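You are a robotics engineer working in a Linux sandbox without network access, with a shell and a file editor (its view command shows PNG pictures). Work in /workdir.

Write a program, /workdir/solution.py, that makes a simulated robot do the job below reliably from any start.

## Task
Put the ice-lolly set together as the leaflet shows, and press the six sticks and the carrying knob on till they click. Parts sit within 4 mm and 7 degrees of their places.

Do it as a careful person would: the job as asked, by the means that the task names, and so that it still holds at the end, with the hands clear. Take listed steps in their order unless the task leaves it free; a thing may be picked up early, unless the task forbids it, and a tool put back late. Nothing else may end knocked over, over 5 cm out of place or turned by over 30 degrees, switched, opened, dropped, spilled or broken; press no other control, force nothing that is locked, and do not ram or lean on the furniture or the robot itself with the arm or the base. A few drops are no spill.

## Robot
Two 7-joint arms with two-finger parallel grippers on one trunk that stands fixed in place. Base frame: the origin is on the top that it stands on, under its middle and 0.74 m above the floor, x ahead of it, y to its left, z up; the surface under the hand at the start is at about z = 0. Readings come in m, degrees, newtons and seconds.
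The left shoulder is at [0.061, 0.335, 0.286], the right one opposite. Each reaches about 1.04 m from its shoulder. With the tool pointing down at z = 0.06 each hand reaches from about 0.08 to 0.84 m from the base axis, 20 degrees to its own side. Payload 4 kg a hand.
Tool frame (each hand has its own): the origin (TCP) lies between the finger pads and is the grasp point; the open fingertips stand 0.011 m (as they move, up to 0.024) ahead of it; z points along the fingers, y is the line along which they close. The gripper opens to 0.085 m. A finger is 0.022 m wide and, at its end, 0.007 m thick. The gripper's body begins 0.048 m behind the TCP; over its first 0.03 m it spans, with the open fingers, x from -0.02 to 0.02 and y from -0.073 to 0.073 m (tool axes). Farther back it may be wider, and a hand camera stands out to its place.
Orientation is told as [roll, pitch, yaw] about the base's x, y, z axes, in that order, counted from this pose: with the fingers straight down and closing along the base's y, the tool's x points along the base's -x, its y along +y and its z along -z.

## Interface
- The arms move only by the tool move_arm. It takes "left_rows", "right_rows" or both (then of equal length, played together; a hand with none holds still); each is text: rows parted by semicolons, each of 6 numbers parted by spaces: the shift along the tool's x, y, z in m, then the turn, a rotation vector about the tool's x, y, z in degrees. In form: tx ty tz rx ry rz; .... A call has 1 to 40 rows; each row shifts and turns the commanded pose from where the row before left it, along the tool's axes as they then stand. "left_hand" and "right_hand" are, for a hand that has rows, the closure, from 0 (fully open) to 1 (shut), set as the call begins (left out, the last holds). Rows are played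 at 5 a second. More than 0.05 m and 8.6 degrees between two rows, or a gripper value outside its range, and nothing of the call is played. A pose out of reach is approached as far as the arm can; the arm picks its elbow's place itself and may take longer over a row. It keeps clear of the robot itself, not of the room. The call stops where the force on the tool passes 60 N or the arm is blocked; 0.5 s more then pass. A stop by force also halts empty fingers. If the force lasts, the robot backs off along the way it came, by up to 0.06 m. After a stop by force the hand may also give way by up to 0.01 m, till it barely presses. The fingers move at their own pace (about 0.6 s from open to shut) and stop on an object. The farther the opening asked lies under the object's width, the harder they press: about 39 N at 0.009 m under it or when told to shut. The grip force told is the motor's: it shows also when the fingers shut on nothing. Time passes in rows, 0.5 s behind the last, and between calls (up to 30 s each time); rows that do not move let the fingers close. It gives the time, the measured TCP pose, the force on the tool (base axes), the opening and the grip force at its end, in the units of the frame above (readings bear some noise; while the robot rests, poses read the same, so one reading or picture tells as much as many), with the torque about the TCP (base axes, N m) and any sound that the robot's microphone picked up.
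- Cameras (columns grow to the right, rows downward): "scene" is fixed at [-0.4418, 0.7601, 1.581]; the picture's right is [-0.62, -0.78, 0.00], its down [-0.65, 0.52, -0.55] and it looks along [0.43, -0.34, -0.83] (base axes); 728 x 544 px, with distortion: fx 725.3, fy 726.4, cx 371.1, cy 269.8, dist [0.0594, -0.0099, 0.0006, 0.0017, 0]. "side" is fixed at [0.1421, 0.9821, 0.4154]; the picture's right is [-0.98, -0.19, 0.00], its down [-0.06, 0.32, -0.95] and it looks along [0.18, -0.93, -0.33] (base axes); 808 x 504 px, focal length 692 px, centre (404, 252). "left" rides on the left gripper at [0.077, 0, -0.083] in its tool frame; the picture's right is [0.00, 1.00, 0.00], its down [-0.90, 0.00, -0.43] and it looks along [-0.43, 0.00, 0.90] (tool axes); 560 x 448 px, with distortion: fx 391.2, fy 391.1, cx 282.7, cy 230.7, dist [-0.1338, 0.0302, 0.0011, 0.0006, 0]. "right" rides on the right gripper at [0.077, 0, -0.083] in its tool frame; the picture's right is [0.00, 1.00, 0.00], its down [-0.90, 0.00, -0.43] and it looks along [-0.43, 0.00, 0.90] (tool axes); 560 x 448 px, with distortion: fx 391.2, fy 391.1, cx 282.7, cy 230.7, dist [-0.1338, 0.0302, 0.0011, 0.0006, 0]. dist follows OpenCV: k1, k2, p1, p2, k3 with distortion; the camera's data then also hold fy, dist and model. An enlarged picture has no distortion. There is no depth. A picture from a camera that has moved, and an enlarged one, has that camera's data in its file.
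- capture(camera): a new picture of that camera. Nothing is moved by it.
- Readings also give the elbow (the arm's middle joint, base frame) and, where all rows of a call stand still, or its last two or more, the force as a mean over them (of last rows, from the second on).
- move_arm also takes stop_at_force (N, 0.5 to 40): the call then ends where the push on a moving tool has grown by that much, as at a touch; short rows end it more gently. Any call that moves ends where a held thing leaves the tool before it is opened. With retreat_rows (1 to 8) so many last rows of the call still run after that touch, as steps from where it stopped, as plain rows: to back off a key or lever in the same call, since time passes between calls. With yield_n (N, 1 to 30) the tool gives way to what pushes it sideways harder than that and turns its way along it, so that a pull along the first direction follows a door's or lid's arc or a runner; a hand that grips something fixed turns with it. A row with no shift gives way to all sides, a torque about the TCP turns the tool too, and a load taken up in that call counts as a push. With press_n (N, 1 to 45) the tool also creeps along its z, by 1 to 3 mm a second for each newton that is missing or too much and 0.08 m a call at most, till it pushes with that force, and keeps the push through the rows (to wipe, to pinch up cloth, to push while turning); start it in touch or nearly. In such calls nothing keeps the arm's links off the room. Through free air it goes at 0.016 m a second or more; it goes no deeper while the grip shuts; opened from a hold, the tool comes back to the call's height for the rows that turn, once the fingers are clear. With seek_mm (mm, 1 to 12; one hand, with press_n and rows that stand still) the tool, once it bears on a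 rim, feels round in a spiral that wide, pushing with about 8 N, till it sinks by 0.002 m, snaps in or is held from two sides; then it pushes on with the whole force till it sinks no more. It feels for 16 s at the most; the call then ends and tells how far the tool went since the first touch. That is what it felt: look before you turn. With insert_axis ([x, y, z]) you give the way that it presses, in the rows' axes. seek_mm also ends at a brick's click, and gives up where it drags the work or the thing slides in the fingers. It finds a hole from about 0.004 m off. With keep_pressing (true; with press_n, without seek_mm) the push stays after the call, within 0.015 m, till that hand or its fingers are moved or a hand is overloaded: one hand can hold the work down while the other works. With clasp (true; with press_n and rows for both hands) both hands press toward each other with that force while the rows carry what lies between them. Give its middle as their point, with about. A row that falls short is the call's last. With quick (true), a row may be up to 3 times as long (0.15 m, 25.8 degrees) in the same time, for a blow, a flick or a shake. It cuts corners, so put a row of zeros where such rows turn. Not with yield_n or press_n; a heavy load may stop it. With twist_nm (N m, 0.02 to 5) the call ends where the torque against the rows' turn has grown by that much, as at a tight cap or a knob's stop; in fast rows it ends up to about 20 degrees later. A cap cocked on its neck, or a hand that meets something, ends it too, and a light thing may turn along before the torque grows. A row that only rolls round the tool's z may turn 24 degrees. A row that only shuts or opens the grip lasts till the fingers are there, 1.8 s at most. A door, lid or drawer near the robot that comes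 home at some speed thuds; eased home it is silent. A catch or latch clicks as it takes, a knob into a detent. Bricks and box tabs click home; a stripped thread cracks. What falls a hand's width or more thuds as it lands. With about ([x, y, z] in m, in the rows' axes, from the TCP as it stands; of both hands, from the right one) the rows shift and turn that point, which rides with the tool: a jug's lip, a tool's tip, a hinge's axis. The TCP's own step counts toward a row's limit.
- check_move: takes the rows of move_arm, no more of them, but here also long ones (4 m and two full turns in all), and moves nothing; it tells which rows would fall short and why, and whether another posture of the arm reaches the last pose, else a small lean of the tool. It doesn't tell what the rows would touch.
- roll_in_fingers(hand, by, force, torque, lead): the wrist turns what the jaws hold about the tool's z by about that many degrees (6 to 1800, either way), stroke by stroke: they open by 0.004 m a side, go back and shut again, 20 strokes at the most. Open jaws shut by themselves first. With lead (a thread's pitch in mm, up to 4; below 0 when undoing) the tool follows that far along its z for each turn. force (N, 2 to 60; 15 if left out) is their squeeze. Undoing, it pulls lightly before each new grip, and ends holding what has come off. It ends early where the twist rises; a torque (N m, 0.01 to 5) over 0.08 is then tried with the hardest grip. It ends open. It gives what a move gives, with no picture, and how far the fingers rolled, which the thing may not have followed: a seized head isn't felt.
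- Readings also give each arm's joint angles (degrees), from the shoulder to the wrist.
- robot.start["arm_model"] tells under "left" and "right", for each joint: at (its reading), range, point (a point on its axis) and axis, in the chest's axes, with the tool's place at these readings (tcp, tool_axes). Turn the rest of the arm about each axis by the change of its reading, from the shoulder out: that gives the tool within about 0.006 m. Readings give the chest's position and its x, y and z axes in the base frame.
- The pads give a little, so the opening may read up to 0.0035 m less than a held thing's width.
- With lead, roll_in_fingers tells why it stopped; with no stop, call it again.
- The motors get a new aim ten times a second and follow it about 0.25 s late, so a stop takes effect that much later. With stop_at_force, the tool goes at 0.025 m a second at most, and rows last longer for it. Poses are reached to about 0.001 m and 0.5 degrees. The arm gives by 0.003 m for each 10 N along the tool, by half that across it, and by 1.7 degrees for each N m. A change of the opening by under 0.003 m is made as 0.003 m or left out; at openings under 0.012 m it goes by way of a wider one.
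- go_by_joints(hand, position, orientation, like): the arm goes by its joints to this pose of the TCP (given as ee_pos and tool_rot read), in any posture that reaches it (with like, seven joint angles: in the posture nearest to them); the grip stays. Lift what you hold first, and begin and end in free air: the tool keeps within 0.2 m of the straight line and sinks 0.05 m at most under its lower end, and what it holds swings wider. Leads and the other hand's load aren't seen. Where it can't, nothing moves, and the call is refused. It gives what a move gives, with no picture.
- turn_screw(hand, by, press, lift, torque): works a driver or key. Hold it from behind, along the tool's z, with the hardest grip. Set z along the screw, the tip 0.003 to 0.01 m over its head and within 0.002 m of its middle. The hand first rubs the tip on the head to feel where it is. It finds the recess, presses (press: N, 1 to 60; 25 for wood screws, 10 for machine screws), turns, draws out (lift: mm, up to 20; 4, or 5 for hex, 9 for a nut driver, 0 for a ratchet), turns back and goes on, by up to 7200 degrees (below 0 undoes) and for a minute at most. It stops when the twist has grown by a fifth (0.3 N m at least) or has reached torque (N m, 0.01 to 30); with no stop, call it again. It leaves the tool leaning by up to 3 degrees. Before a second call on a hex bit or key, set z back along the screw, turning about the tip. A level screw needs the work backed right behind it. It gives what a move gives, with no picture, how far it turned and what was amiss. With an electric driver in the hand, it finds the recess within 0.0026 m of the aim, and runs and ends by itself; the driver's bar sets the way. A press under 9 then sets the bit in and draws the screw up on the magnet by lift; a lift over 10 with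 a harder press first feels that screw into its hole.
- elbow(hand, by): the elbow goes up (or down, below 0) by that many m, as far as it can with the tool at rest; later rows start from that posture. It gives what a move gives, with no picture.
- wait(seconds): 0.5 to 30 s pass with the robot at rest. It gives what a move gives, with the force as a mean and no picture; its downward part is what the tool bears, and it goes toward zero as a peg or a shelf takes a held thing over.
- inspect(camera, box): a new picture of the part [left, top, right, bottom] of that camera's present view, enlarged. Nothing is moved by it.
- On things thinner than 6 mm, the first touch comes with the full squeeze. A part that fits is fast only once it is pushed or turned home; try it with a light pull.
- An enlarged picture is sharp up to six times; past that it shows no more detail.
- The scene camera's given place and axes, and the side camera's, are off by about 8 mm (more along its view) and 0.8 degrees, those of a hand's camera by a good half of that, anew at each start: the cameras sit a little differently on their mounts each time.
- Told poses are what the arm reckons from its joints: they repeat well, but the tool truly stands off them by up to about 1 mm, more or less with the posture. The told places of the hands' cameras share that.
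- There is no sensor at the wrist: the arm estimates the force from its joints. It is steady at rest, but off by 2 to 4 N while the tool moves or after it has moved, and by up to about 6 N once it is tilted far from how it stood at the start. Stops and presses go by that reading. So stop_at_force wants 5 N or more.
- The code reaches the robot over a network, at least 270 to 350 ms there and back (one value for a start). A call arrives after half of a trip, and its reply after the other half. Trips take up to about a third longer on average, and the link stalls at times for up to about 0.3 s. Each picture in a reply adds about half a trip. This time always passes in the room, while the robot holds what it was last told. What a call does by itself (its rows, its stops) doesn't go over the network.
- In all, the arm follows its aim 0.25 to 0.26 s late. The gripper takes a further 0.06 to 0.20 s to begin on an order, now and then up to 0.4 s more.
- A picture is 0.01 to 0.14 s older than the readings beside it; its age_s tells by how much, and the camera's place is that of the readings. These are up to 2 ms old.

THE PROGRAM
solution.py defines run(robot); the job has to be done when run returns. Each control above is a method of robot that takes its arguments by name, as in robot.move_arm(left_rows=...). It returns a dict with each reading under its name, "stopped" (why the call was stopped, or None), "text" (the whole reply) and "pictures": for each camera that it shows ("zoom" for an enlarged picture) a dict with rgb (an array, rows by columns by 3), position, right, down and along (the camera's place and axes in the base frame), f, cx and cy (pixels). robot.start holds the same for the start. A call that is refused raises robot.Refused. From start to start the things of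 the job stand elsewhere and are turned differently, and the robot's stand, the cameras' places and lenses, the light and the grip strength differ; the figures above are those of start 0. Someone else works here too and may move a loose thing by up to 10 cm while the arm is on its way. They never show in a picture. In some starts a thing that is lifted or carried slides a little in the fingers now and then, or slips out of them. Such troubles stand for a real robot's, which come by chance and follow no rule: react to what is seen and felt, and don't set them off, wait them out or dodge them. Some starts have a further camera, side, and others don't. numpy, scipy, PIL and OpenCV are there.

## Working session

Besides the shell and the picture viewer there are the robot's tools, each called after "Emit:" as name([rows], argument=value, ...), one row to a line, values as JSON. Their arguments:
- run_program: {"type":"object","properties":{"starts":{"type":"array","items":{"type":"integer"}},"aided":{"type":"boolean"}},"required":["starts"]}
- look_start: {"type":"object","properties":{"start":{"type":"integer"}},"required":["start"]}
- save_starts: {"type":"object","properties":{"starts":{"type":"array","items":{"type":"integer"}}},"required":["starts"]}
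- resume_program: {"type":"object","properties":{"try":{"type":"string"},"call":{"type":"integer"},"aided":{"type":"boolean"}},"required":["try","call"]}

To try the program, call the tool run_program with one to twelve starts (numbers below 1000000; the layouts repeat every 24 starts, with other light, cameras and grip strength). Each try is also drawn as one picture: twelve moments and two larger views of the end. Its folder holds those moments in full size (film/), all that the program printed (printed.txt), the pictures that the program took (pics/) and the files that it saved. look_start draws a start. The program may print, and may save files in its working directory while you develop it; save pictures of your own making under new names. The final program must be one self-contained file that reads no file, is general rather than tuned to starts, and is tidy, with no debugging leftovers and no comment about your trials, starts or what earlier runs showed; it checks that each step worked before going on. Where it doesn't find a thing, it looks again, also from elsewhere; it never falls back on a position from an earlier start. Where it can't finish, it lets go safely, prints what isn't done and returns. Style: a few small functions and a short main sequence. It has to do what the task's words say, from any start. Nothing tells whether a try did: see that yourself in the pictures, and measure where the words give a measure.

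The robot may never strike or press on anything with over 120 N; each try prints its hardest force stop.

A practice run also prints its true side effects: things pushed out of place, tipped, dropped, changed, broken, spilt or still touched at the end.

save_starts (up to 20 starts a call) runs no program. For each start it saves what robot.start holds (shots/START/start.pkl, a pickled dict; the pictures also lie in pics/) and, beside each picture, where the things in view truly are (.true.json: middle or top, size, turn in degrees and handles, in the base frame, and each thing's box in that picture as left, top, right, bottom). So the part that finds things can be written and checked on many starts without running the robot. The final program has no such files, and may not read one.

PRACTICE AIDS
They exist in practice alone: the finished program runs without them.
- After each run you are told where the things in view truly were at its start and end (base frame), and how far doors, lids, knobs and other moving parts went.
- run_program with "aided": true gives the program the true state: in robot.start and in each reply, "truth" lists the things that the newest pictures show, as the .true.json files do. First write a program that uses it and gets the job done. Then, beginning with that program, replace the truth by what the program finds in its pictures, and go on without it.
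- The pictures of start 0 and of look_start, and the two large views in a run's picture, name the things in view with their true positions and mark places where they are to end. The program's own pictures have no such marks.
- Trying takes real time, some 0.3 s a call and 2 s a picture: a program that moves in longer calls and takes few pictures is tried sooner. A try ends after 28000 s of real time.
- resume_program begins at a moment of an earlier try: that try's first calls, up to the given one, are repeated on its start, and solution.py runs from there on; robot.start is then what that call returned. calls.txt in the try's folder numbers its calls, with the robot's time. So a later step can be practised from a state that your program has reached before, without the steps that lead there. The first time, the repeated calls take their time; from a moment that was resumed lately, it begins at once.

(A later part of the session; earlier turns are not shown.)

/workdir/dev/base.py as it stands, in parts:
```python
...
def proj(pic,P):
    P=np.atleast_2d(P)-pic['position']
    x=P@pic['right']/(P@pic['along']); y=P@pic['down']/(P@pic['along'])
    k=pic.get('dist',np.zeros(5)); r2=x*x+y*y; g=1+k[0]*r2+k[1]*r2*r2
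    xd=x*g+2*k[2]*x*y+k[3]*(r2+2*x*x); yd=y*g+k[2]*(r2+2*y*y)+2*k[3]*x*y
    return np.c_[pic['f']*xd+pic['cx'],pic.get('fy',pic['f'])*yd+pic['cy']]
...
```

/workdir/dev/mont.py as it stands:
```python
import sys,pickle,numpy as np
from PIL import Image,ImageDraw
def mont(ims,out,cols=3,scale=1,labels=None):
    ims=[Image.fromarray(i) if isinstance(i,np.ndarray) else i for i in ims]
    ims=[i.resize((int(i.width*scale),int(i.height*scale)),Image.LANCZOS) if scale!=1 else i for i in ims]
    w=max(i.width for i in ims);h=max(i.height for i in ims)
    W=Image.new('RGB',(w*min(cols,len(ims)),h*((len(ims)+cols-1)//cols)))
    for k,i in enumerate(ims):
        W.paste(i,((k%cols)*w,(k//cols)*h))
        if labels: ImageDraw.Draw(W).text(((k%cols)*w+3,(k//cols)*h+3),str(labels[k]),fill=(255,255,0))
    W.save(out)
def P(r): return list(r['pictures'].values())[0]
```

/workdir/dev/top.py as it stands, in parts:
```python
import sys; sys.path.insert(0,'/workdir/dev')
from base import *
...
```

View /workdir/v/a.png

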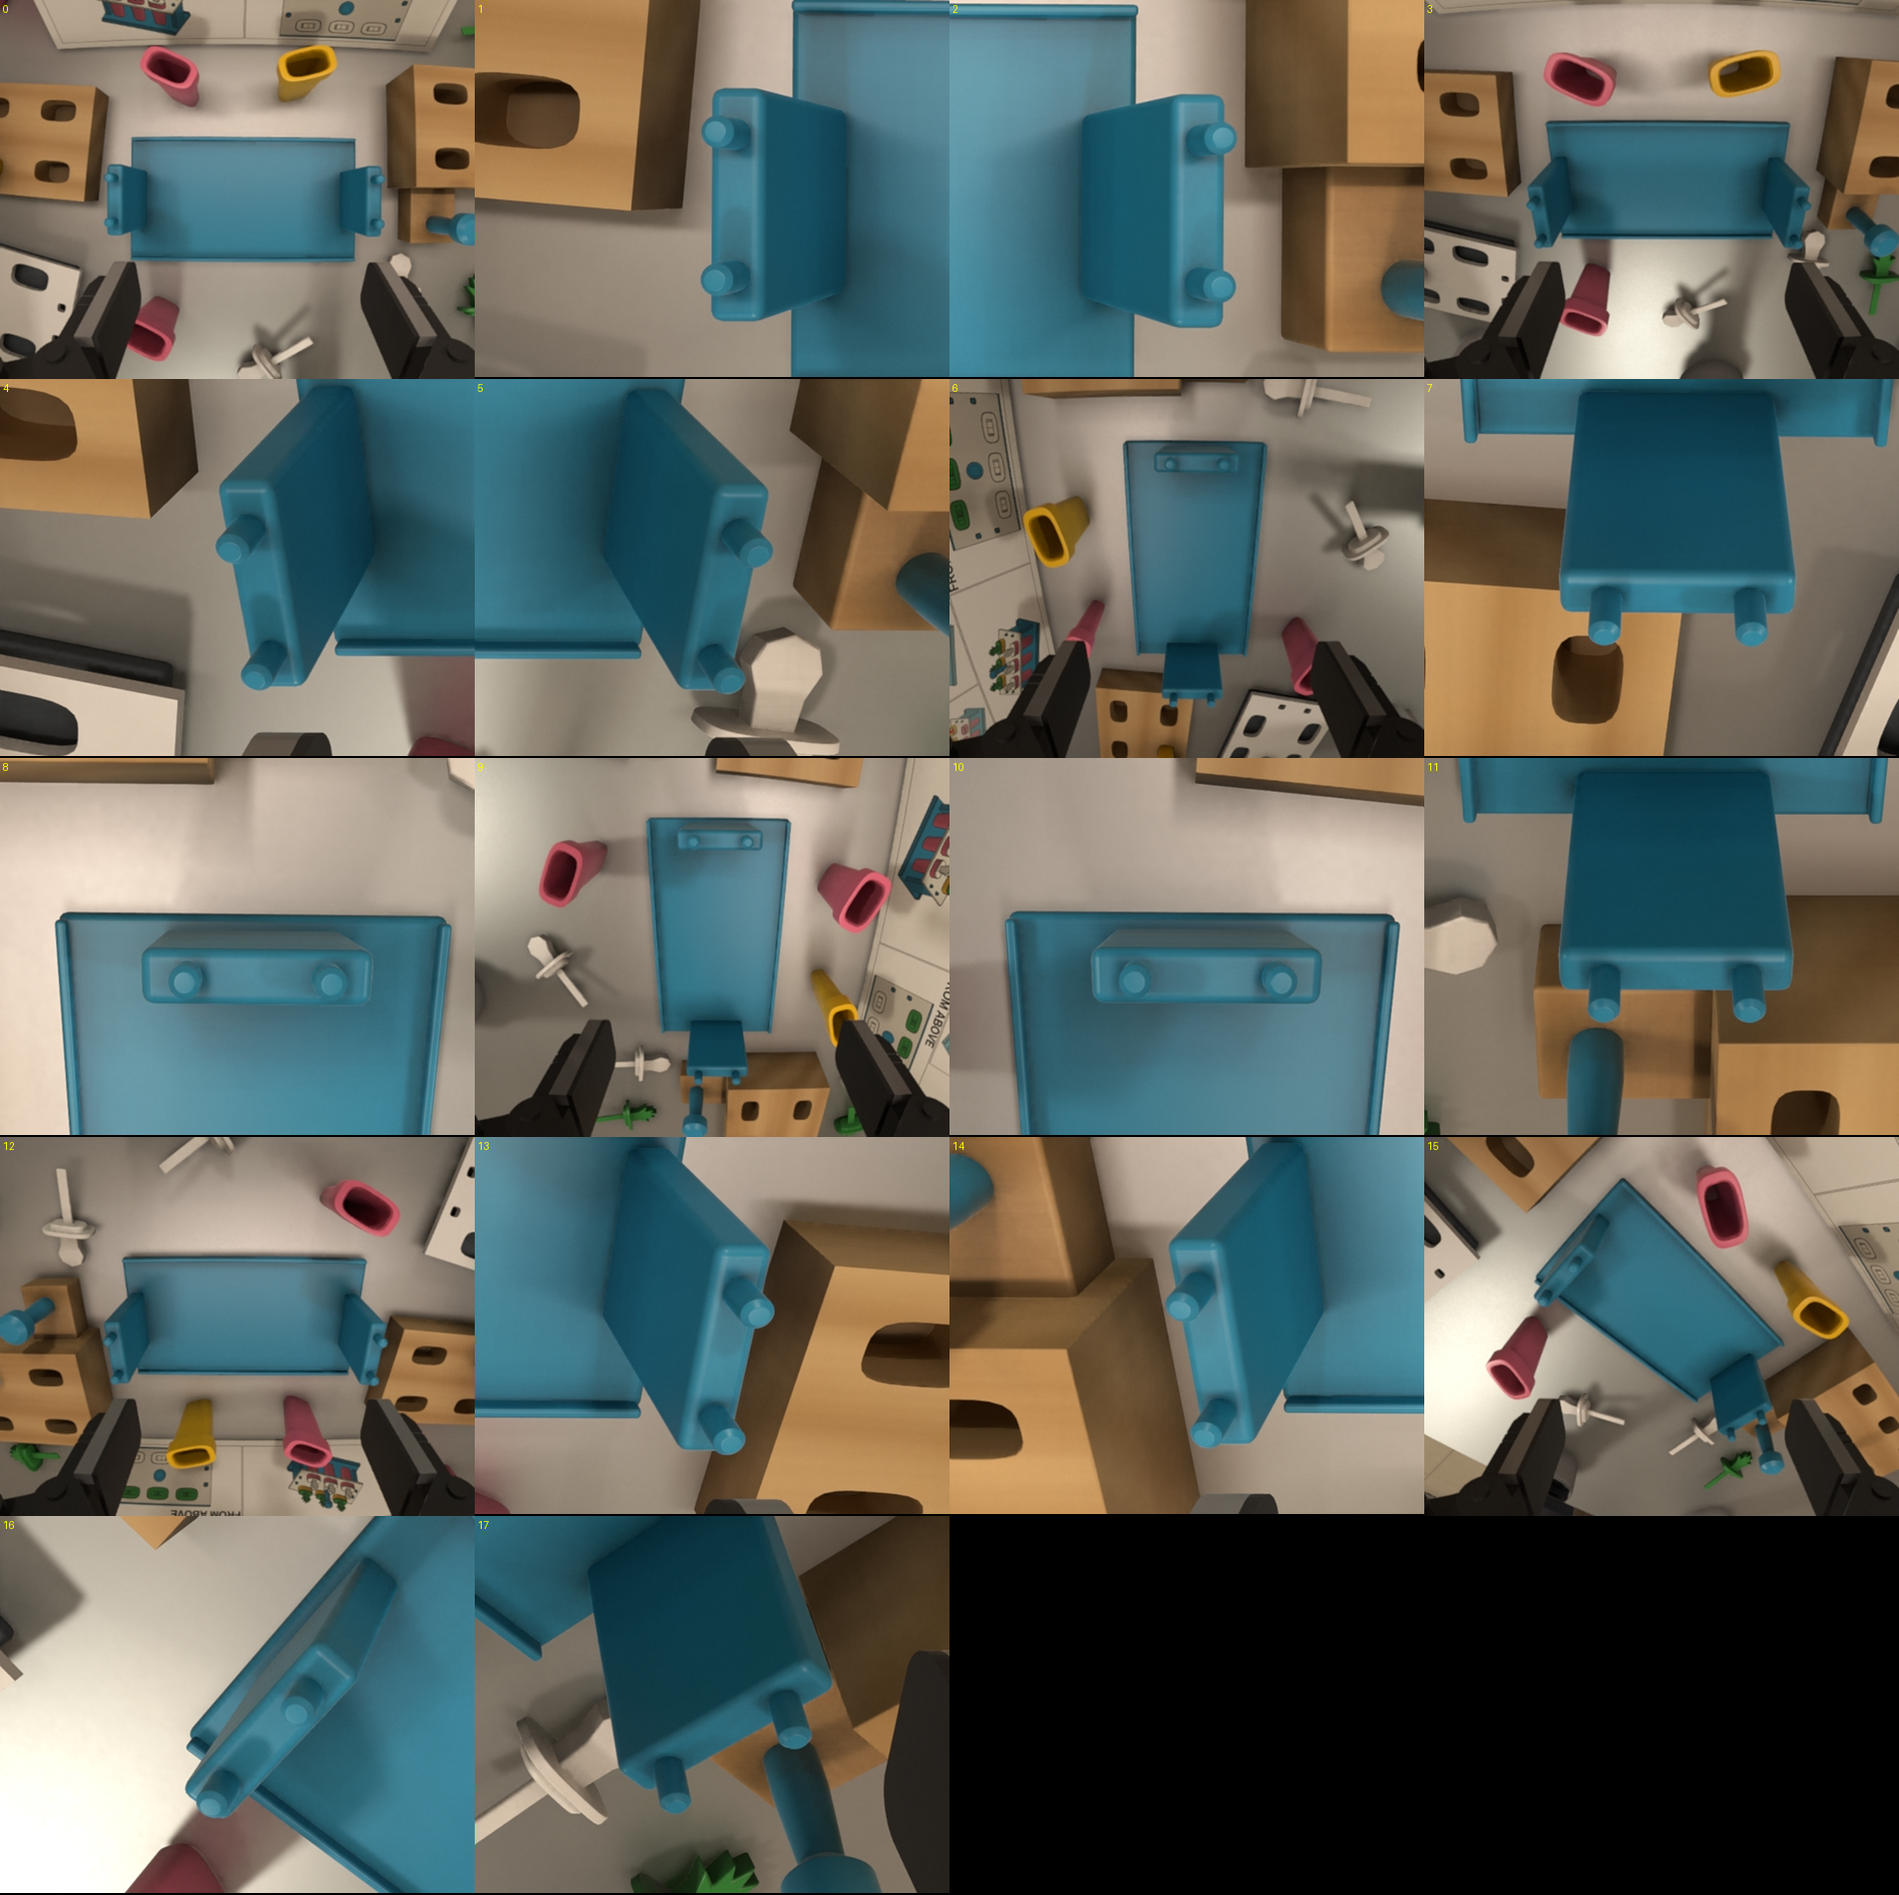

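View /workdir/v/b.png

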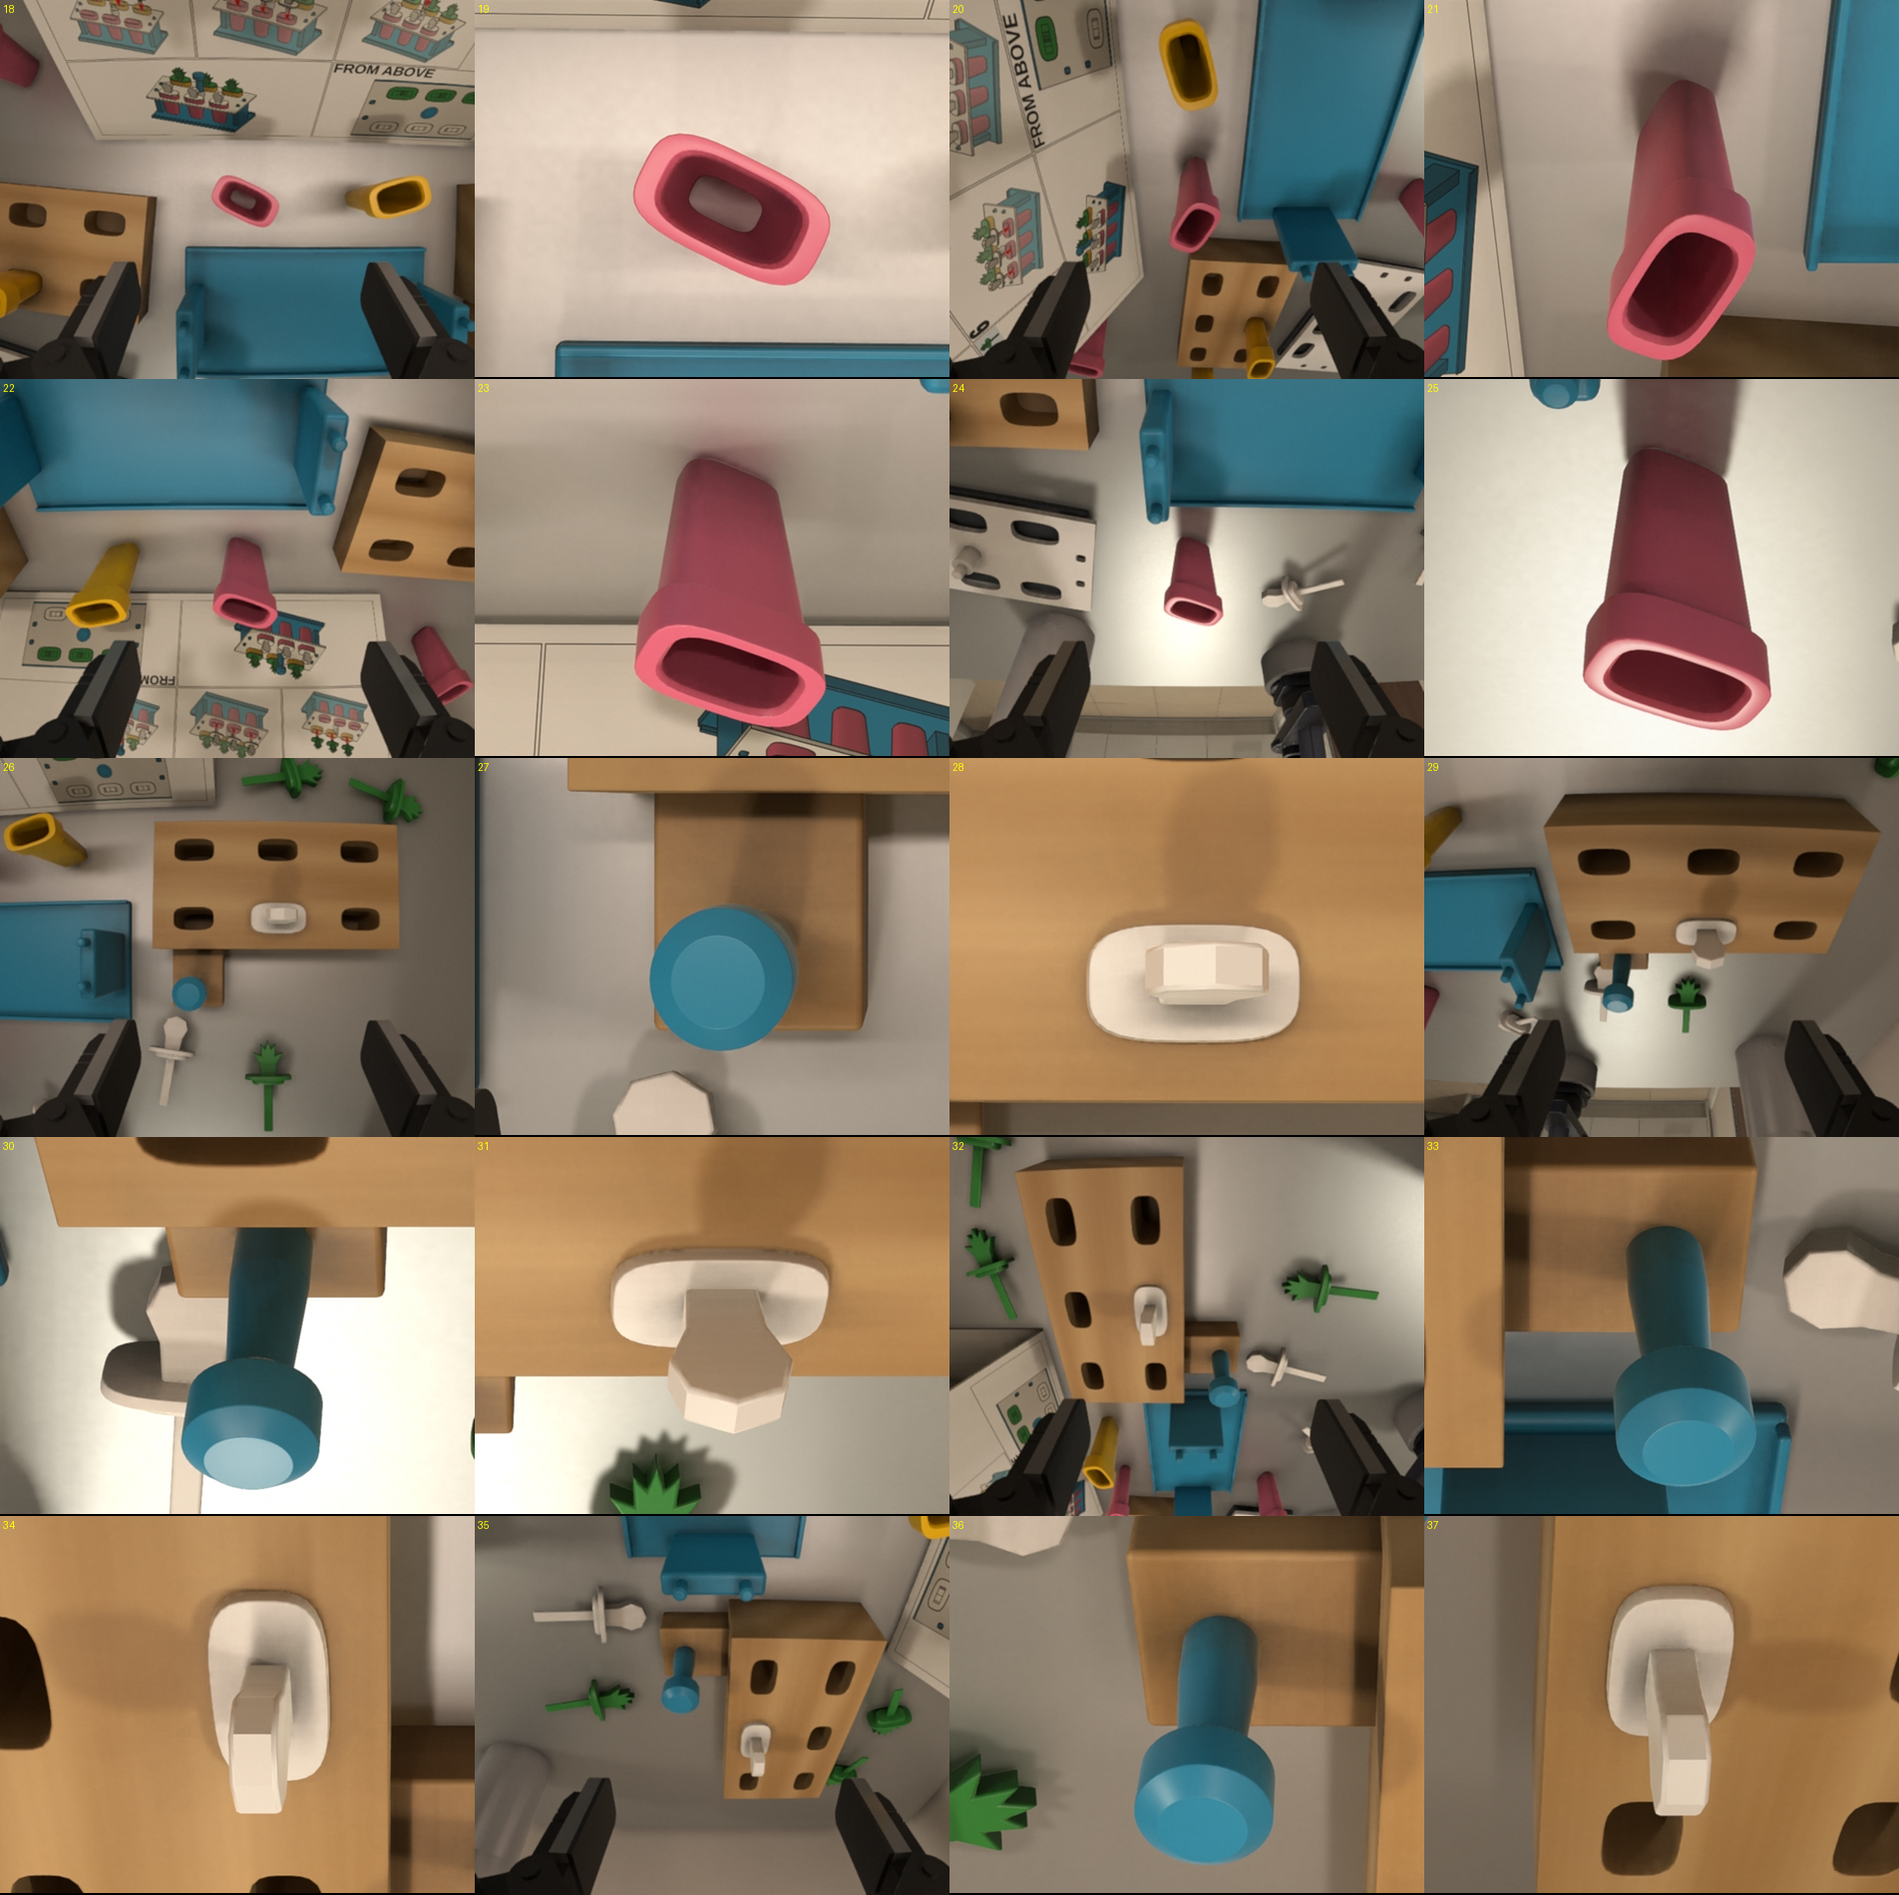

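View /workdir/v/c.png

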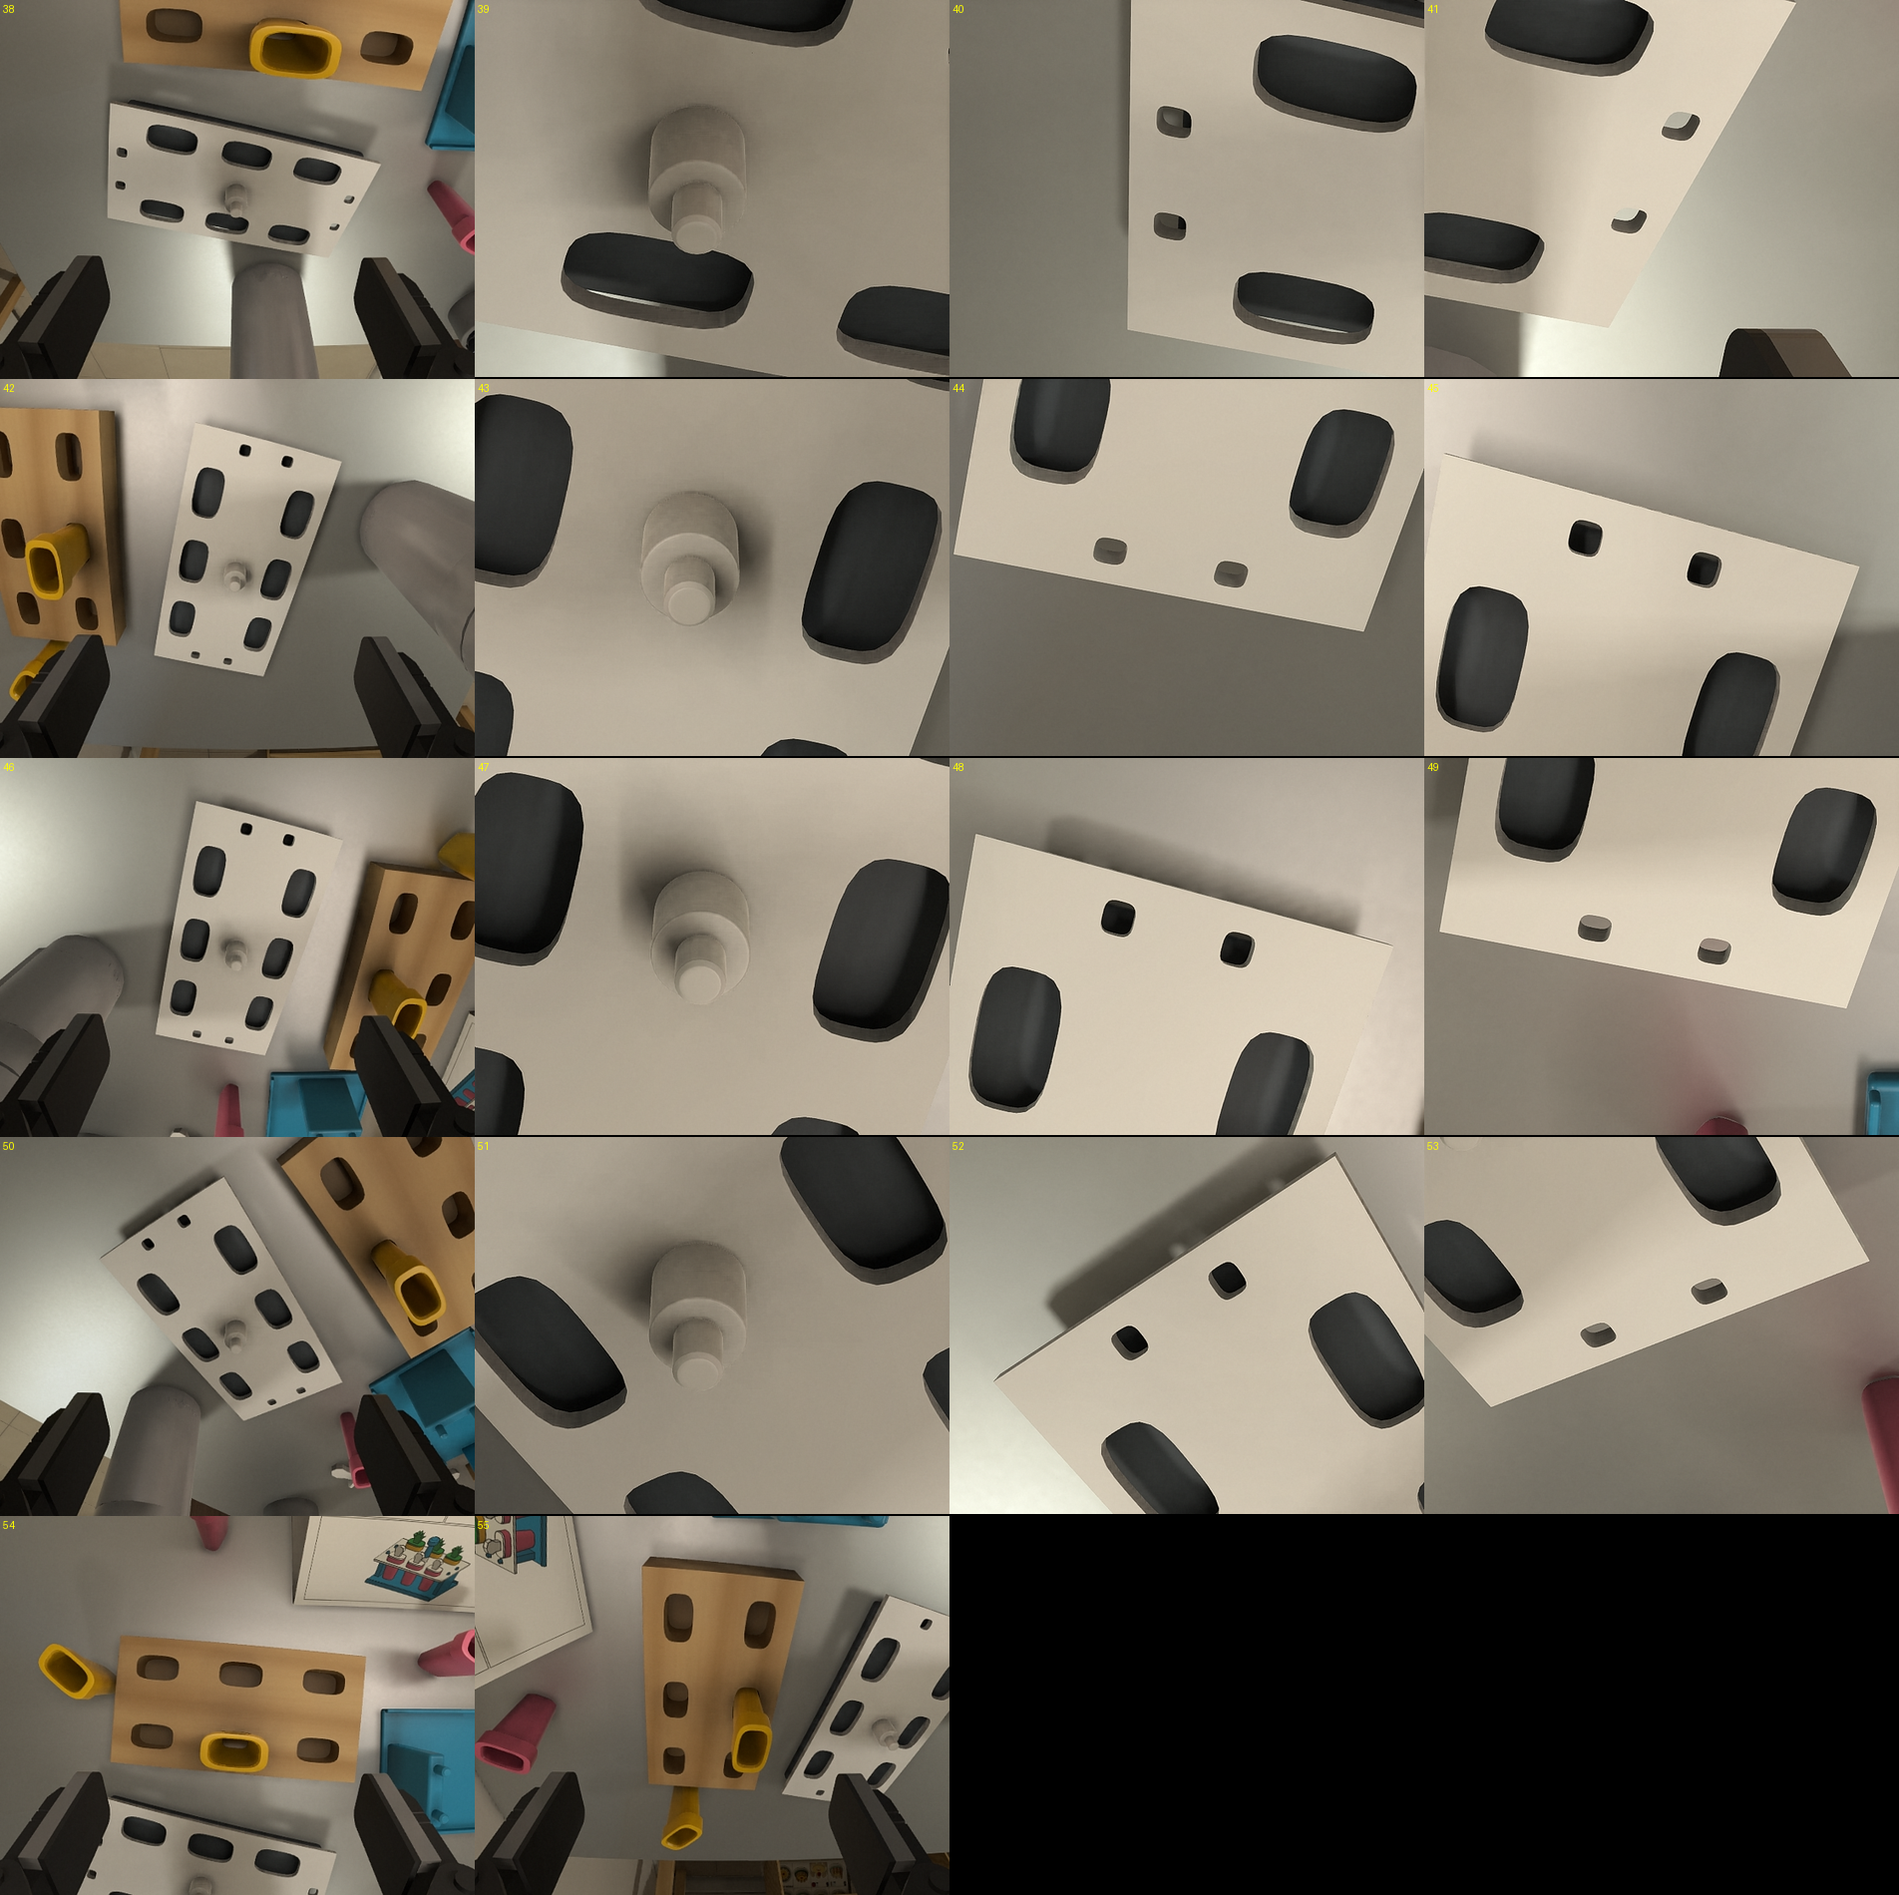

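```bash
cd /workdir; cat > dev/rect.py <<'E'
import sys; sys.path.insert(0,'/workdir/dev')
from base import *
from mont import *
def rect(pic,o,ex,ey,xr,yr,res=0.0001,grid=0.005):
    """plane o + x*ex + y*ey ; x to the right, y up"""
    xs=np.arange(xr[0],xr[1],res); ys=np.arange(yr[1],yr[0],-res)
    X,Y=np.meshgrid(xs,ys)
    Pw=np.array(o)+X.reshape(-1,1)*np.array(ex)+Y.reshape(-1,1)*np.array(ey)
    uv=proj(pic,Pw).astype(np.float32).reshape(X.shape+(2,))
    im=cv2.remap(pic['rgb'],uv[...,0],uv[...,1],cv2.INTER_CUBIC); o=im.copy()
    for g in np.arange(np.ceil(xr[0]/grid),xr[1]/grid)*grid:
        r=int(round((g-xr[0])/res)); cv2.line(o,(r,0),(r,im.shape[0]),(0,255,255),1); cv2.putText(im,'%g'%round(g*1000,1),(r,10),0,0.35,(255,255,0))
    for g in np.arange(np.ceil(yr[0]/grid),yr[1]/grid)*grid:
        r=int(round((yr[1]-g)/res)); cv2.line(o,(0,r),(im.shape[1],r),(0,255,255),1); cv2.putText(im,'%g'%round(g*1000,1),(0,r),0,0.35,(255,255,0))
    return cv2.addWeighted(im,.75,o,.25,0)
def ax(yaw):
    a=np.radians(yaw); return np.array([np.cos(a),np.sin(a),0]),np.array([-np.sin(a),np.cos(a),0])
E
python3 -c "
import sys; sys.path.insert(0,'dev')
from rect import *
print(cv2.__version__)
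L=pickle.load(open('runs/006_start0/log.pkl','rb'))
M=pickle.load(open('runs/005_start0/log.pkl','rb'))
ims=[]
ims.append(rect(P(L[2][1]),(.335,.07,.086),*ax(-90),(.08,.13),(-.035,.035),0.000125))
ims.append(rect(P(L[19][1]),(.446,.134,.086),*ax(64),(-.035,.035),(-.025,.025),0.000125))
ims.append(rect(P(L[28][1]),(.375,-.2,.068),*ax(-90),(-.035,.035),(-.025,.025),0.000125))
ims.append(rect(P(L[45][1]),(.227,.37,.022),*ax(-104),(.04,.125),(-.065,.065),0.00022))
for k,(c,yaw) in ((9,((.206,-.196,.015),90)),(17,((.232,-.094,.015),82))):
    ex,ey=ax(yaw); t=np.radians(102.5); ez=-ey*np.sin(t)+np.array([0,0,1])*np.cos(t)
    ims.append(rect(P(M[k][1]),c,ex,ez,(-.035,.035),(-.055,.055),0.00018))
mont(ims,'v/a.png',3)
"
```

```text
4.12.0
```

View /workdir/v/a.png

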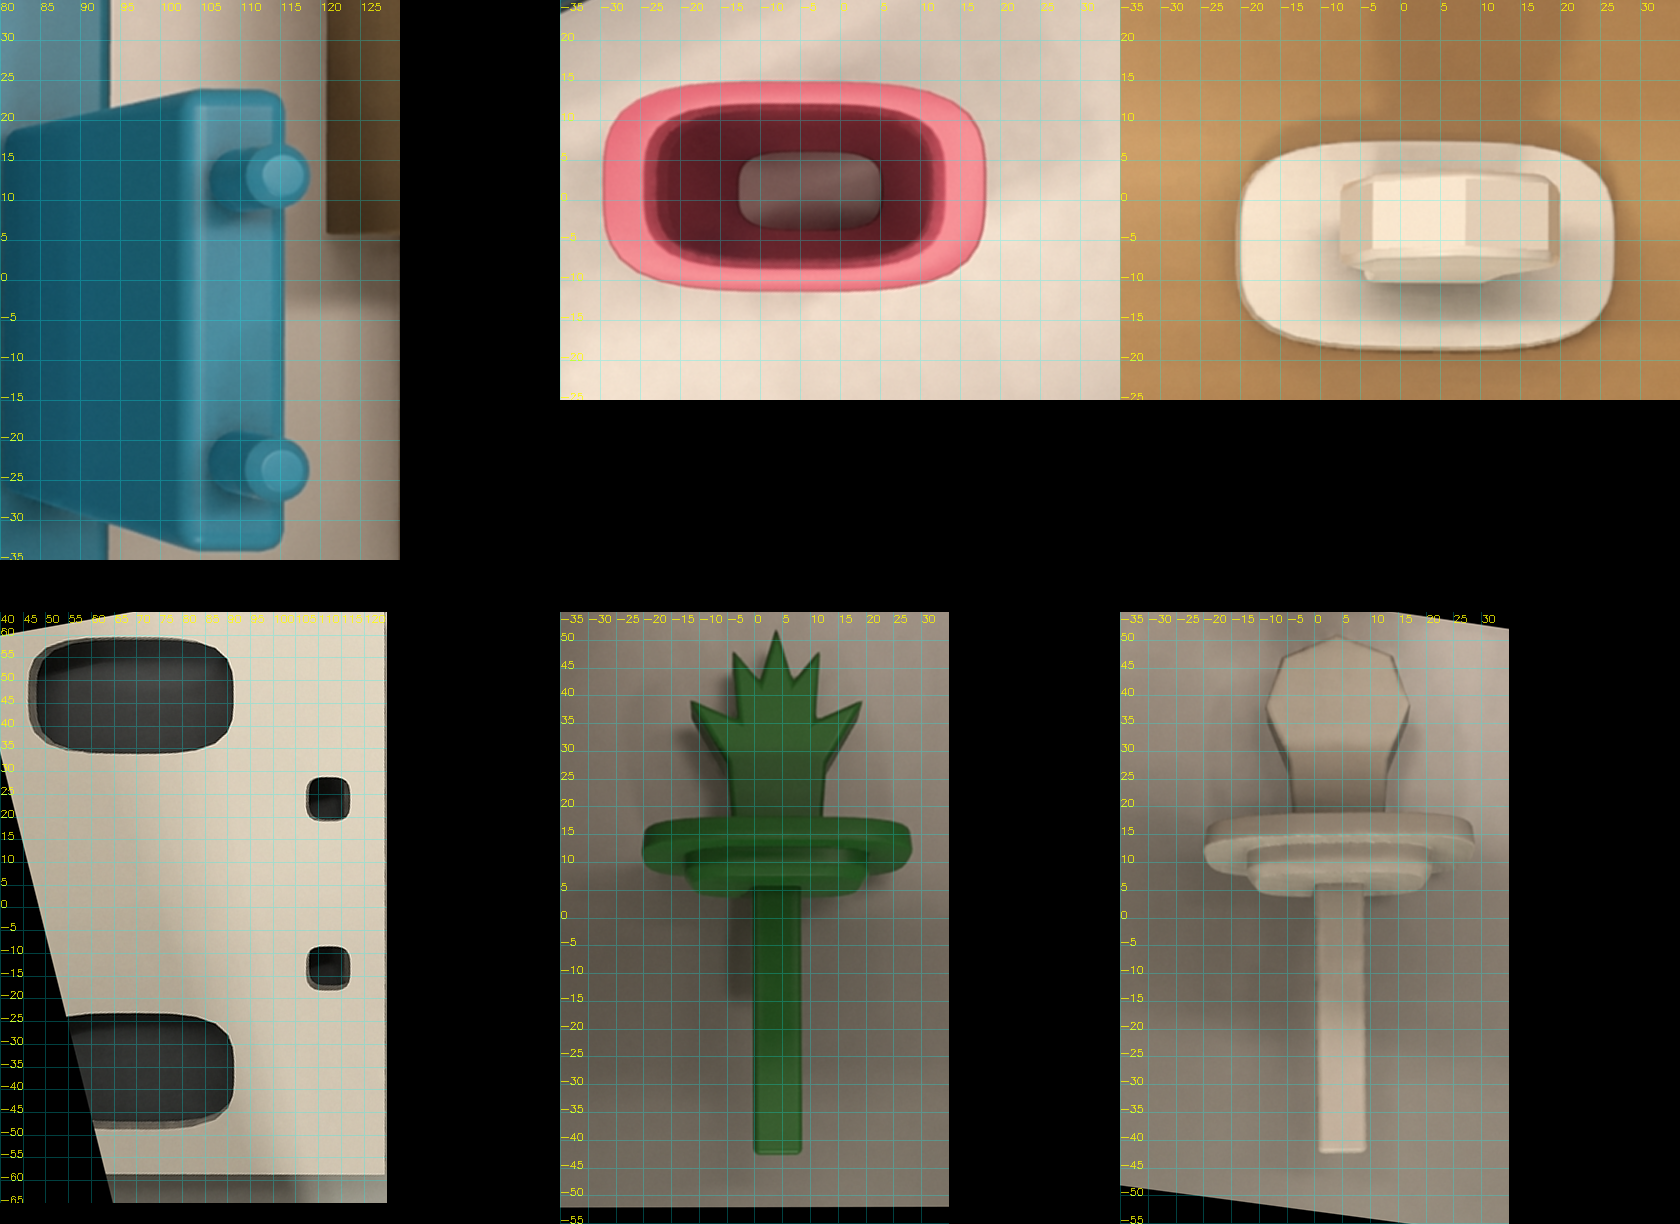

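```bash
cd /workdir; cat > dev/geo.py <<'E'
"""offline measuring of the parts"""
import sys; sys.path.insert(0,'/workdir/dev')
from base import *
from mont import *
from scipy.spatial import ConvexHull
from scipy.optimize import least_squares
def unit(v): return v/(np.linalg.norm(v,axis=-1,keepdims=True)+1e-12)
def oval(a,b,z,power=2,at=(0,0),count=32):
    t=np.arange(count)*2*np.pi/count
    c,s=np.cos(t),np.sin(t); r=(abs(c)**power+abs(s)**power)**(-1/power)
    return np.c_[at[0]+a*c*r,at[1]+b*s*r,np.full(count,z)]
def rectr(a,b,z,at=(0,0)): return np.array([[at[0]+a*i,at[1]+b*j,z] for i,j in((1,1),(-1,1),(-1,-1),(1,-1))],float)
def loft(rings,ends=(True,True),solid=True,sub=None):
    V=np.array(rings,float)/1000; N=np.roll(V,-1,1)
    F=unit(np.cross(N[1:]-V[:-1],V[1:]-N[:-1]))
    up=unit(np.cross(V[0],N[0]).sum(0)); cap=np.broadcast_to(up,V[0].shape)[None]
    G=np.concatenate([-cap,F,cap]); k=slice(0 if ends[0] else 1,None if ends[1] else -1)
    E=np.concatenate([np.stack([V[k],N[k],G[:-1][k],G[1:][k]],2).reshape(-1,4,3),np.stack([V[:-1],V[1:],F,np.roll(F,1,1)],2).reshape(-1,4,3)])
    H=[np.unique(ConvexHull(V[i:i+2].reshape(-1,3)).equations.round(6),axis=0) for i in range(len(V)-1) if solid and (V[i+1]-V[i]).mean(0)@up>1e-4]
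    return E,H
class Shape:
    def __init__(s,parts,gap=.002,like=None):
        E=np.concatenate([p[0] for p in parts]); s.hulls=[h for p in parts for h in p[1]]
        n=np.maximum(1,np.round(np.linalg.norm(E[:,1]-E[:,0],axis=1)/gap)).astype(int) if like is None else like.n
        s.n=n; i=np.repeat(np.arange(len(E)),n); f=np.concatenate([(np.arange(k)+.5)/k for k in n])[:,None]
        s.p=E[i,0]*(1-f)+E[i,1]*f; s.t=unit(E[i,1]-E[i,0]); s.n1=E[i,2]; s.n2=E[i,3]; s.crease=(s.n1*s.n2).sum(1)<.85
    def seen(s,eye):
        v=unit(eye-s.p); a=(v*s.n1).sum(1); b=(v*s.n2).sum(1)
        i=np.flatnonzero((a*b<0)|((a>0)&(b>0)&s.crease)); p=s.p[i]; v=v[i]; ok=np.ones(len(i),bool)
        for H in s.hulls:
            num=-(p@H[:,:3].T+H[:,3]+1.5e-4); den=v@H[:,:3].T; t=num/np.where(abs(den)<1e-9,1e-9,den)
            ok&=np.maximum(np.where(den<0,t,0).max(1),0)>=np.where(den>=0,t,9).min(1)
        return i[ok]
def T(p,R=np.eye(3)):
    M=np.eye(4);M[:3,:3]=R;M[:3,3]=p;return M
def tw(x): return T(np.array(x[:3]),Rot.from_rotvec(x[3:]).as_matrix())
def app(M,p): return p@M[:3,:3].T+M[:3,3]
def camT(pic):
    R=np.c_[pic['right'],pic['down'],pic['along']]; u,_,v=np.linalg.svd(R); return T(pic['position'],u@v)
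def pj(pic,Pc):
    x=Pc[...,0]/Pc[...,2];y=Pc[...,1]/Pc[...,2]
    k=pic.get('dist',np.zeros(5)); r2=x*x+y*y; g=1+k[0]*r2+k[1]*r2*r2
    return np.stack([pic['f']*(x*g+2*k[2]*x*y+k[3]*(r2+2*x*x))+pic['cx'],pic.get('fy',pic['f'])*(y*g+k[2]*(r2+2*y*y)+2*k[3]*x*y)+pic['cy']],-1)
def match(pic,shape,M,R):
    """M: object in camera"""
    if 'F' not in pic: pic['F']=cv2.GaussianBlur(np.sqrt(pic['rgb'].astype(np.float32)/255),(0,0),.8)
    i=shape.seen(np.linalg.inv(M)[:3,3]); u=pj(pic,app(M,shape.p[i])); t=unit(pj(pic,app(M,shape.p[i]+shape.t[i]*1e-4))-u); n=t[:,::-1]*[1,-1]
    ok=(u>R+2).all(1)&(u<np.array(pic['rgb'].shape[1::-1])-R-3).all(1); i,u,t,n=i[ok],u[ok],t[ok],n[ok]
    if not len(i): return i,u,n,np.zeros(0)
    o=np.arange(-R-1,R+1.01,.5); pr=0
    for k in(-1.5,0,1.5):
        g=(u[:,None]+o[None,:,None]*n[:,None]+k*t[:,None]).astype(np.float32); pr=pr+cv2.remap(pic['F'],g[...,0],g[...,1],cv2.INTER_LINEAR)/3
    m=np.linalg.norm(pr[:,2:]-pr[:,:-2],axis=2); o=o[1:-1]
    pk=(m[:,1:-1]>=m[:,2:])&(m[:,1:-1]>m[:,:-2]); sc=np.sqrt(m[:,1:-1])*pk*np.exp(-(o[1:-1]/R)**2); j=sc.argmax(1)+1; r=np.arange(len(i))
    a,b,c=m[r,j-1],m[r,j],m[r,j+1]; d=o[j]+.25*(a-c)/np.minimum(a-2*b+c,-1e-9)
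    w=np.clip((b-.006)/.03,0,1)*(sc.max(1)>0)
    return i,u+n*np.where(w>0,d,0)[:,None],n,w
def draw(pic,shape,M,im=None):
    im=pic['rgb'].copy() if im is None else im; i=shape.seen(np.linalg.inv(M)[:3,3])
    for u in pj(pic,app(M,shape.p[i])):
        if abs(u).max()<2000: cv2.circle(im,(int(u[0]*16),int(u[1]*16)),10,(255,0,0),-1,cv2.LINE_AA,4)
    return im
def solve(pics,make,dims,free,pose,cam,pfree,cfree,radii=(8,5,3,2,2),perview=0.0005):
    dims=dict(dims); pv=np.zeros((len(pics),3))
    keys={}; grp=[keys.setdefault(tuple(p['position']),len(keys)) for p in pics]; pv=np.zeros((len(keys),3))
    for Rmm in radii:
        sh=make(dims,None); ms=[]
        def MM(k,pose,cam,pv): return np.linalg.inv(T(pv[grp[k]])@camT(pics[k])@cam)@pose
        for k,p in enumerate(pics):
            M=MM(k,pose,cam,pv); s=p['f']/np.linalg.norm(M[:3,3])/1000
            ms.append(match(p,sh,M,max(2,int(Rmm*s)))+(s,))
        def un(x):
            d=dict(dims); d.update({k:dims[k]+v for k,v in zip(free,x)}); x=x[len(free):]
            a=np.zeros(6);a[pfree]=x[:len(pfree)];x=x[len(pfree):];c=np.zeros(6);c[cfree]=x[:len(cfree)]
            sc=np.array([1e-3]*3+[1e-2]*3)
            return d,pose@tw(a*sc),cam@tw(c*sc),pv+x[len(cfree):].reshape(-1,3)*1e-3
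        cache={}
        def res(x):
            d,po,c,v=un(x); key=tuple(x[:len(free)])
            if key not in cache: cache[key]=make(d,sh)
            s2=cache[key]
            return np.concatenate([((pj(p,app(MM(k,po,c,v),s2.p[i]))-u)*n).sum(1)*w/s for k,(p,(i,u,n,w,s)) in enumerate(zip(pics,ms))]+[v.ravel()/perview*1.,x[:len(free)]*.05])
        r=least_squares(res,np.zeros(len(free)+len(pfree)+len(cfree)+pv.size),loss='cauchy',f_scale=max(.15,Rmm/5),diff_step=None,max_nfev=6,x_scale=1.0)
        dims,pose,cam,pv=un(r.x)
    print('median res mm',np.median(abs(r.fun[r.fun!=0])),{k:round(float(dims[k]),2) for k in free})
    print('pose',(pose[:3,3]*1000).round(2),Rot.from_matrix(pose[:3,:3]).as_euler('xyz',degrees=True).round(2),'cam',(cam[:3,3]*1000).round(2),Rot.from_matrix(cam[:3,:3]).as_rotvec(degrees=True).round(2)); print((pv*1000).round(2).tolist())
    sh=make(dims,None)
    return dims,pose,cam,[draw(p,sh,MM(k,pose,cam,pv)) for k,p in enumerate(pics)]
def Z(yaw,tilt=0): return Rot.from_euler('xz',[tilt,yaw],degrees=True).as_matrix()
E
cat > dev/m1.py <<'E'
from geo import *
L=pickle.load(open('runs/006_start0/log.pkl','rb'))
def stand(d,like):
    ps=[loft([rectr(d['bx'],d['by'],0),rectr(d['bx'],d['by'],d['bz'])])]
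    for s in(1,-1):
        ps.append(loft([rectr(d['rx'],d['rw'],z,(0,s*d['ry'])) for z in(d['bz'],d['rz'])],(False,True)))
        ps.append(loft([rectr(d['wx'],d['wy'],z,(s*d['px'],0)) for z in(d['bz'],d['wz'])]))
        for t in(1,-1):
            at=(s*d['px'],t*d['py']); ps.append(loft([oval(r,r,z,2,at,16) for r,z in((d['pr'],d['wz']),(d['pr'],d['cz']),(d['cr'],d['tz']))],(False,True)))
    return Shape(ps,like=like)
d=dict(bx=120,by=65,bz=4,rx=120,rw=1.5,ry=63.5,rz=8,wx=6,wy=28,px=108,wz=86,py=18,pr=4,cz=96,cr=2.5,tz=98)
pics=[P(L[i][1]) for i in range(18)]
cam=np.eye(4); pose=T((.335,.07,0),Z(-90))
d,pose,cam,ims=solve(pics,stand,d,[],pose,cam,[],[0,1,2,3,4,5],(10,10,6,4,3,2),perview=1e-5)
d,pose,cam,ims=solve(pics,stand,d,[k for k in d if k not in()],pose,cam,[],[0,1,2,3,4,5],(2,1.5,1,1),perview=.0003)
pickle.dump(cam,open('dev/cam0r.pkl','wb'))
mont([ims[i] for i in(0,2,4,7,8,17)],'v/a.png',3)
E
time python3 dev/m1.py
```

```text
median res mm 0.4213616557200208 {}
pose [335.  70.   0.] [  0.   0. -90.] cam [-5.14 -3.36 -3.87] [ 0.23  0.21 -0.33]
[[-0.47, -0.0, -0.0], [-0.0, 0.0, 0.0], [0.0, -0.0, 0.0], [-0.51, -0.0, 0.0], [0.0, 0.0, 0.0], [-0.0, 0.0, -0.0], [-0.37, -0.34, -3.19], [-0.0, -0.57, -0.0], [0.3, -0.02, -2.62], [0.67, 0.0, 0.0], [0.0, 0.0, 0.0], [0.0, -0.0, 0.0], [-0.29, 0.1, -0.0], [0.0, 0.26, 0.0]]
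median res mm 0.17885766792785435 {'bx': 128.35, 'by': 70.74, 'bz': 0.08, 'rx': 128.2, 'rw': 1.68, 'ry': 69.17, 'rz': -0.42, 'wx': 6.64, 'wy': 31.16, 'px': 116.04, 'wz': 82.78, 'py': 19.32, 'pr': 4.23, 'cz': 96.02, 'cr': 2.82, 'tz': 97.74}
pose [335.  70.   0.] [  0.   0. -90.] cam [ -5.61  -5.56 -24.12] [ 0.11  0.24 -0.33]
[[-1.22, 0.01, -1.04], [-1.45, 0.71, -1.84], [-1.28, -0.31, -1.89], [0.57, -0.05, 0.4], [0.92, -0.01, -0.01], [0.73, 0.67, -0.01], [-0.21, 0.12, -1.49], [0.26, 0.01, -1.92], [0.19, -0.44, -1.48], [-0.03, -0.09, 0.02], [-0.95, -0.97, 0.63], [-0.42, -0.02, 0.02], [0.75, -0.2, -0.02], [-0.01, 0.01, -1.3]]
real	0m18.022s
user	0m27.292s
sys	0m0.397s
```

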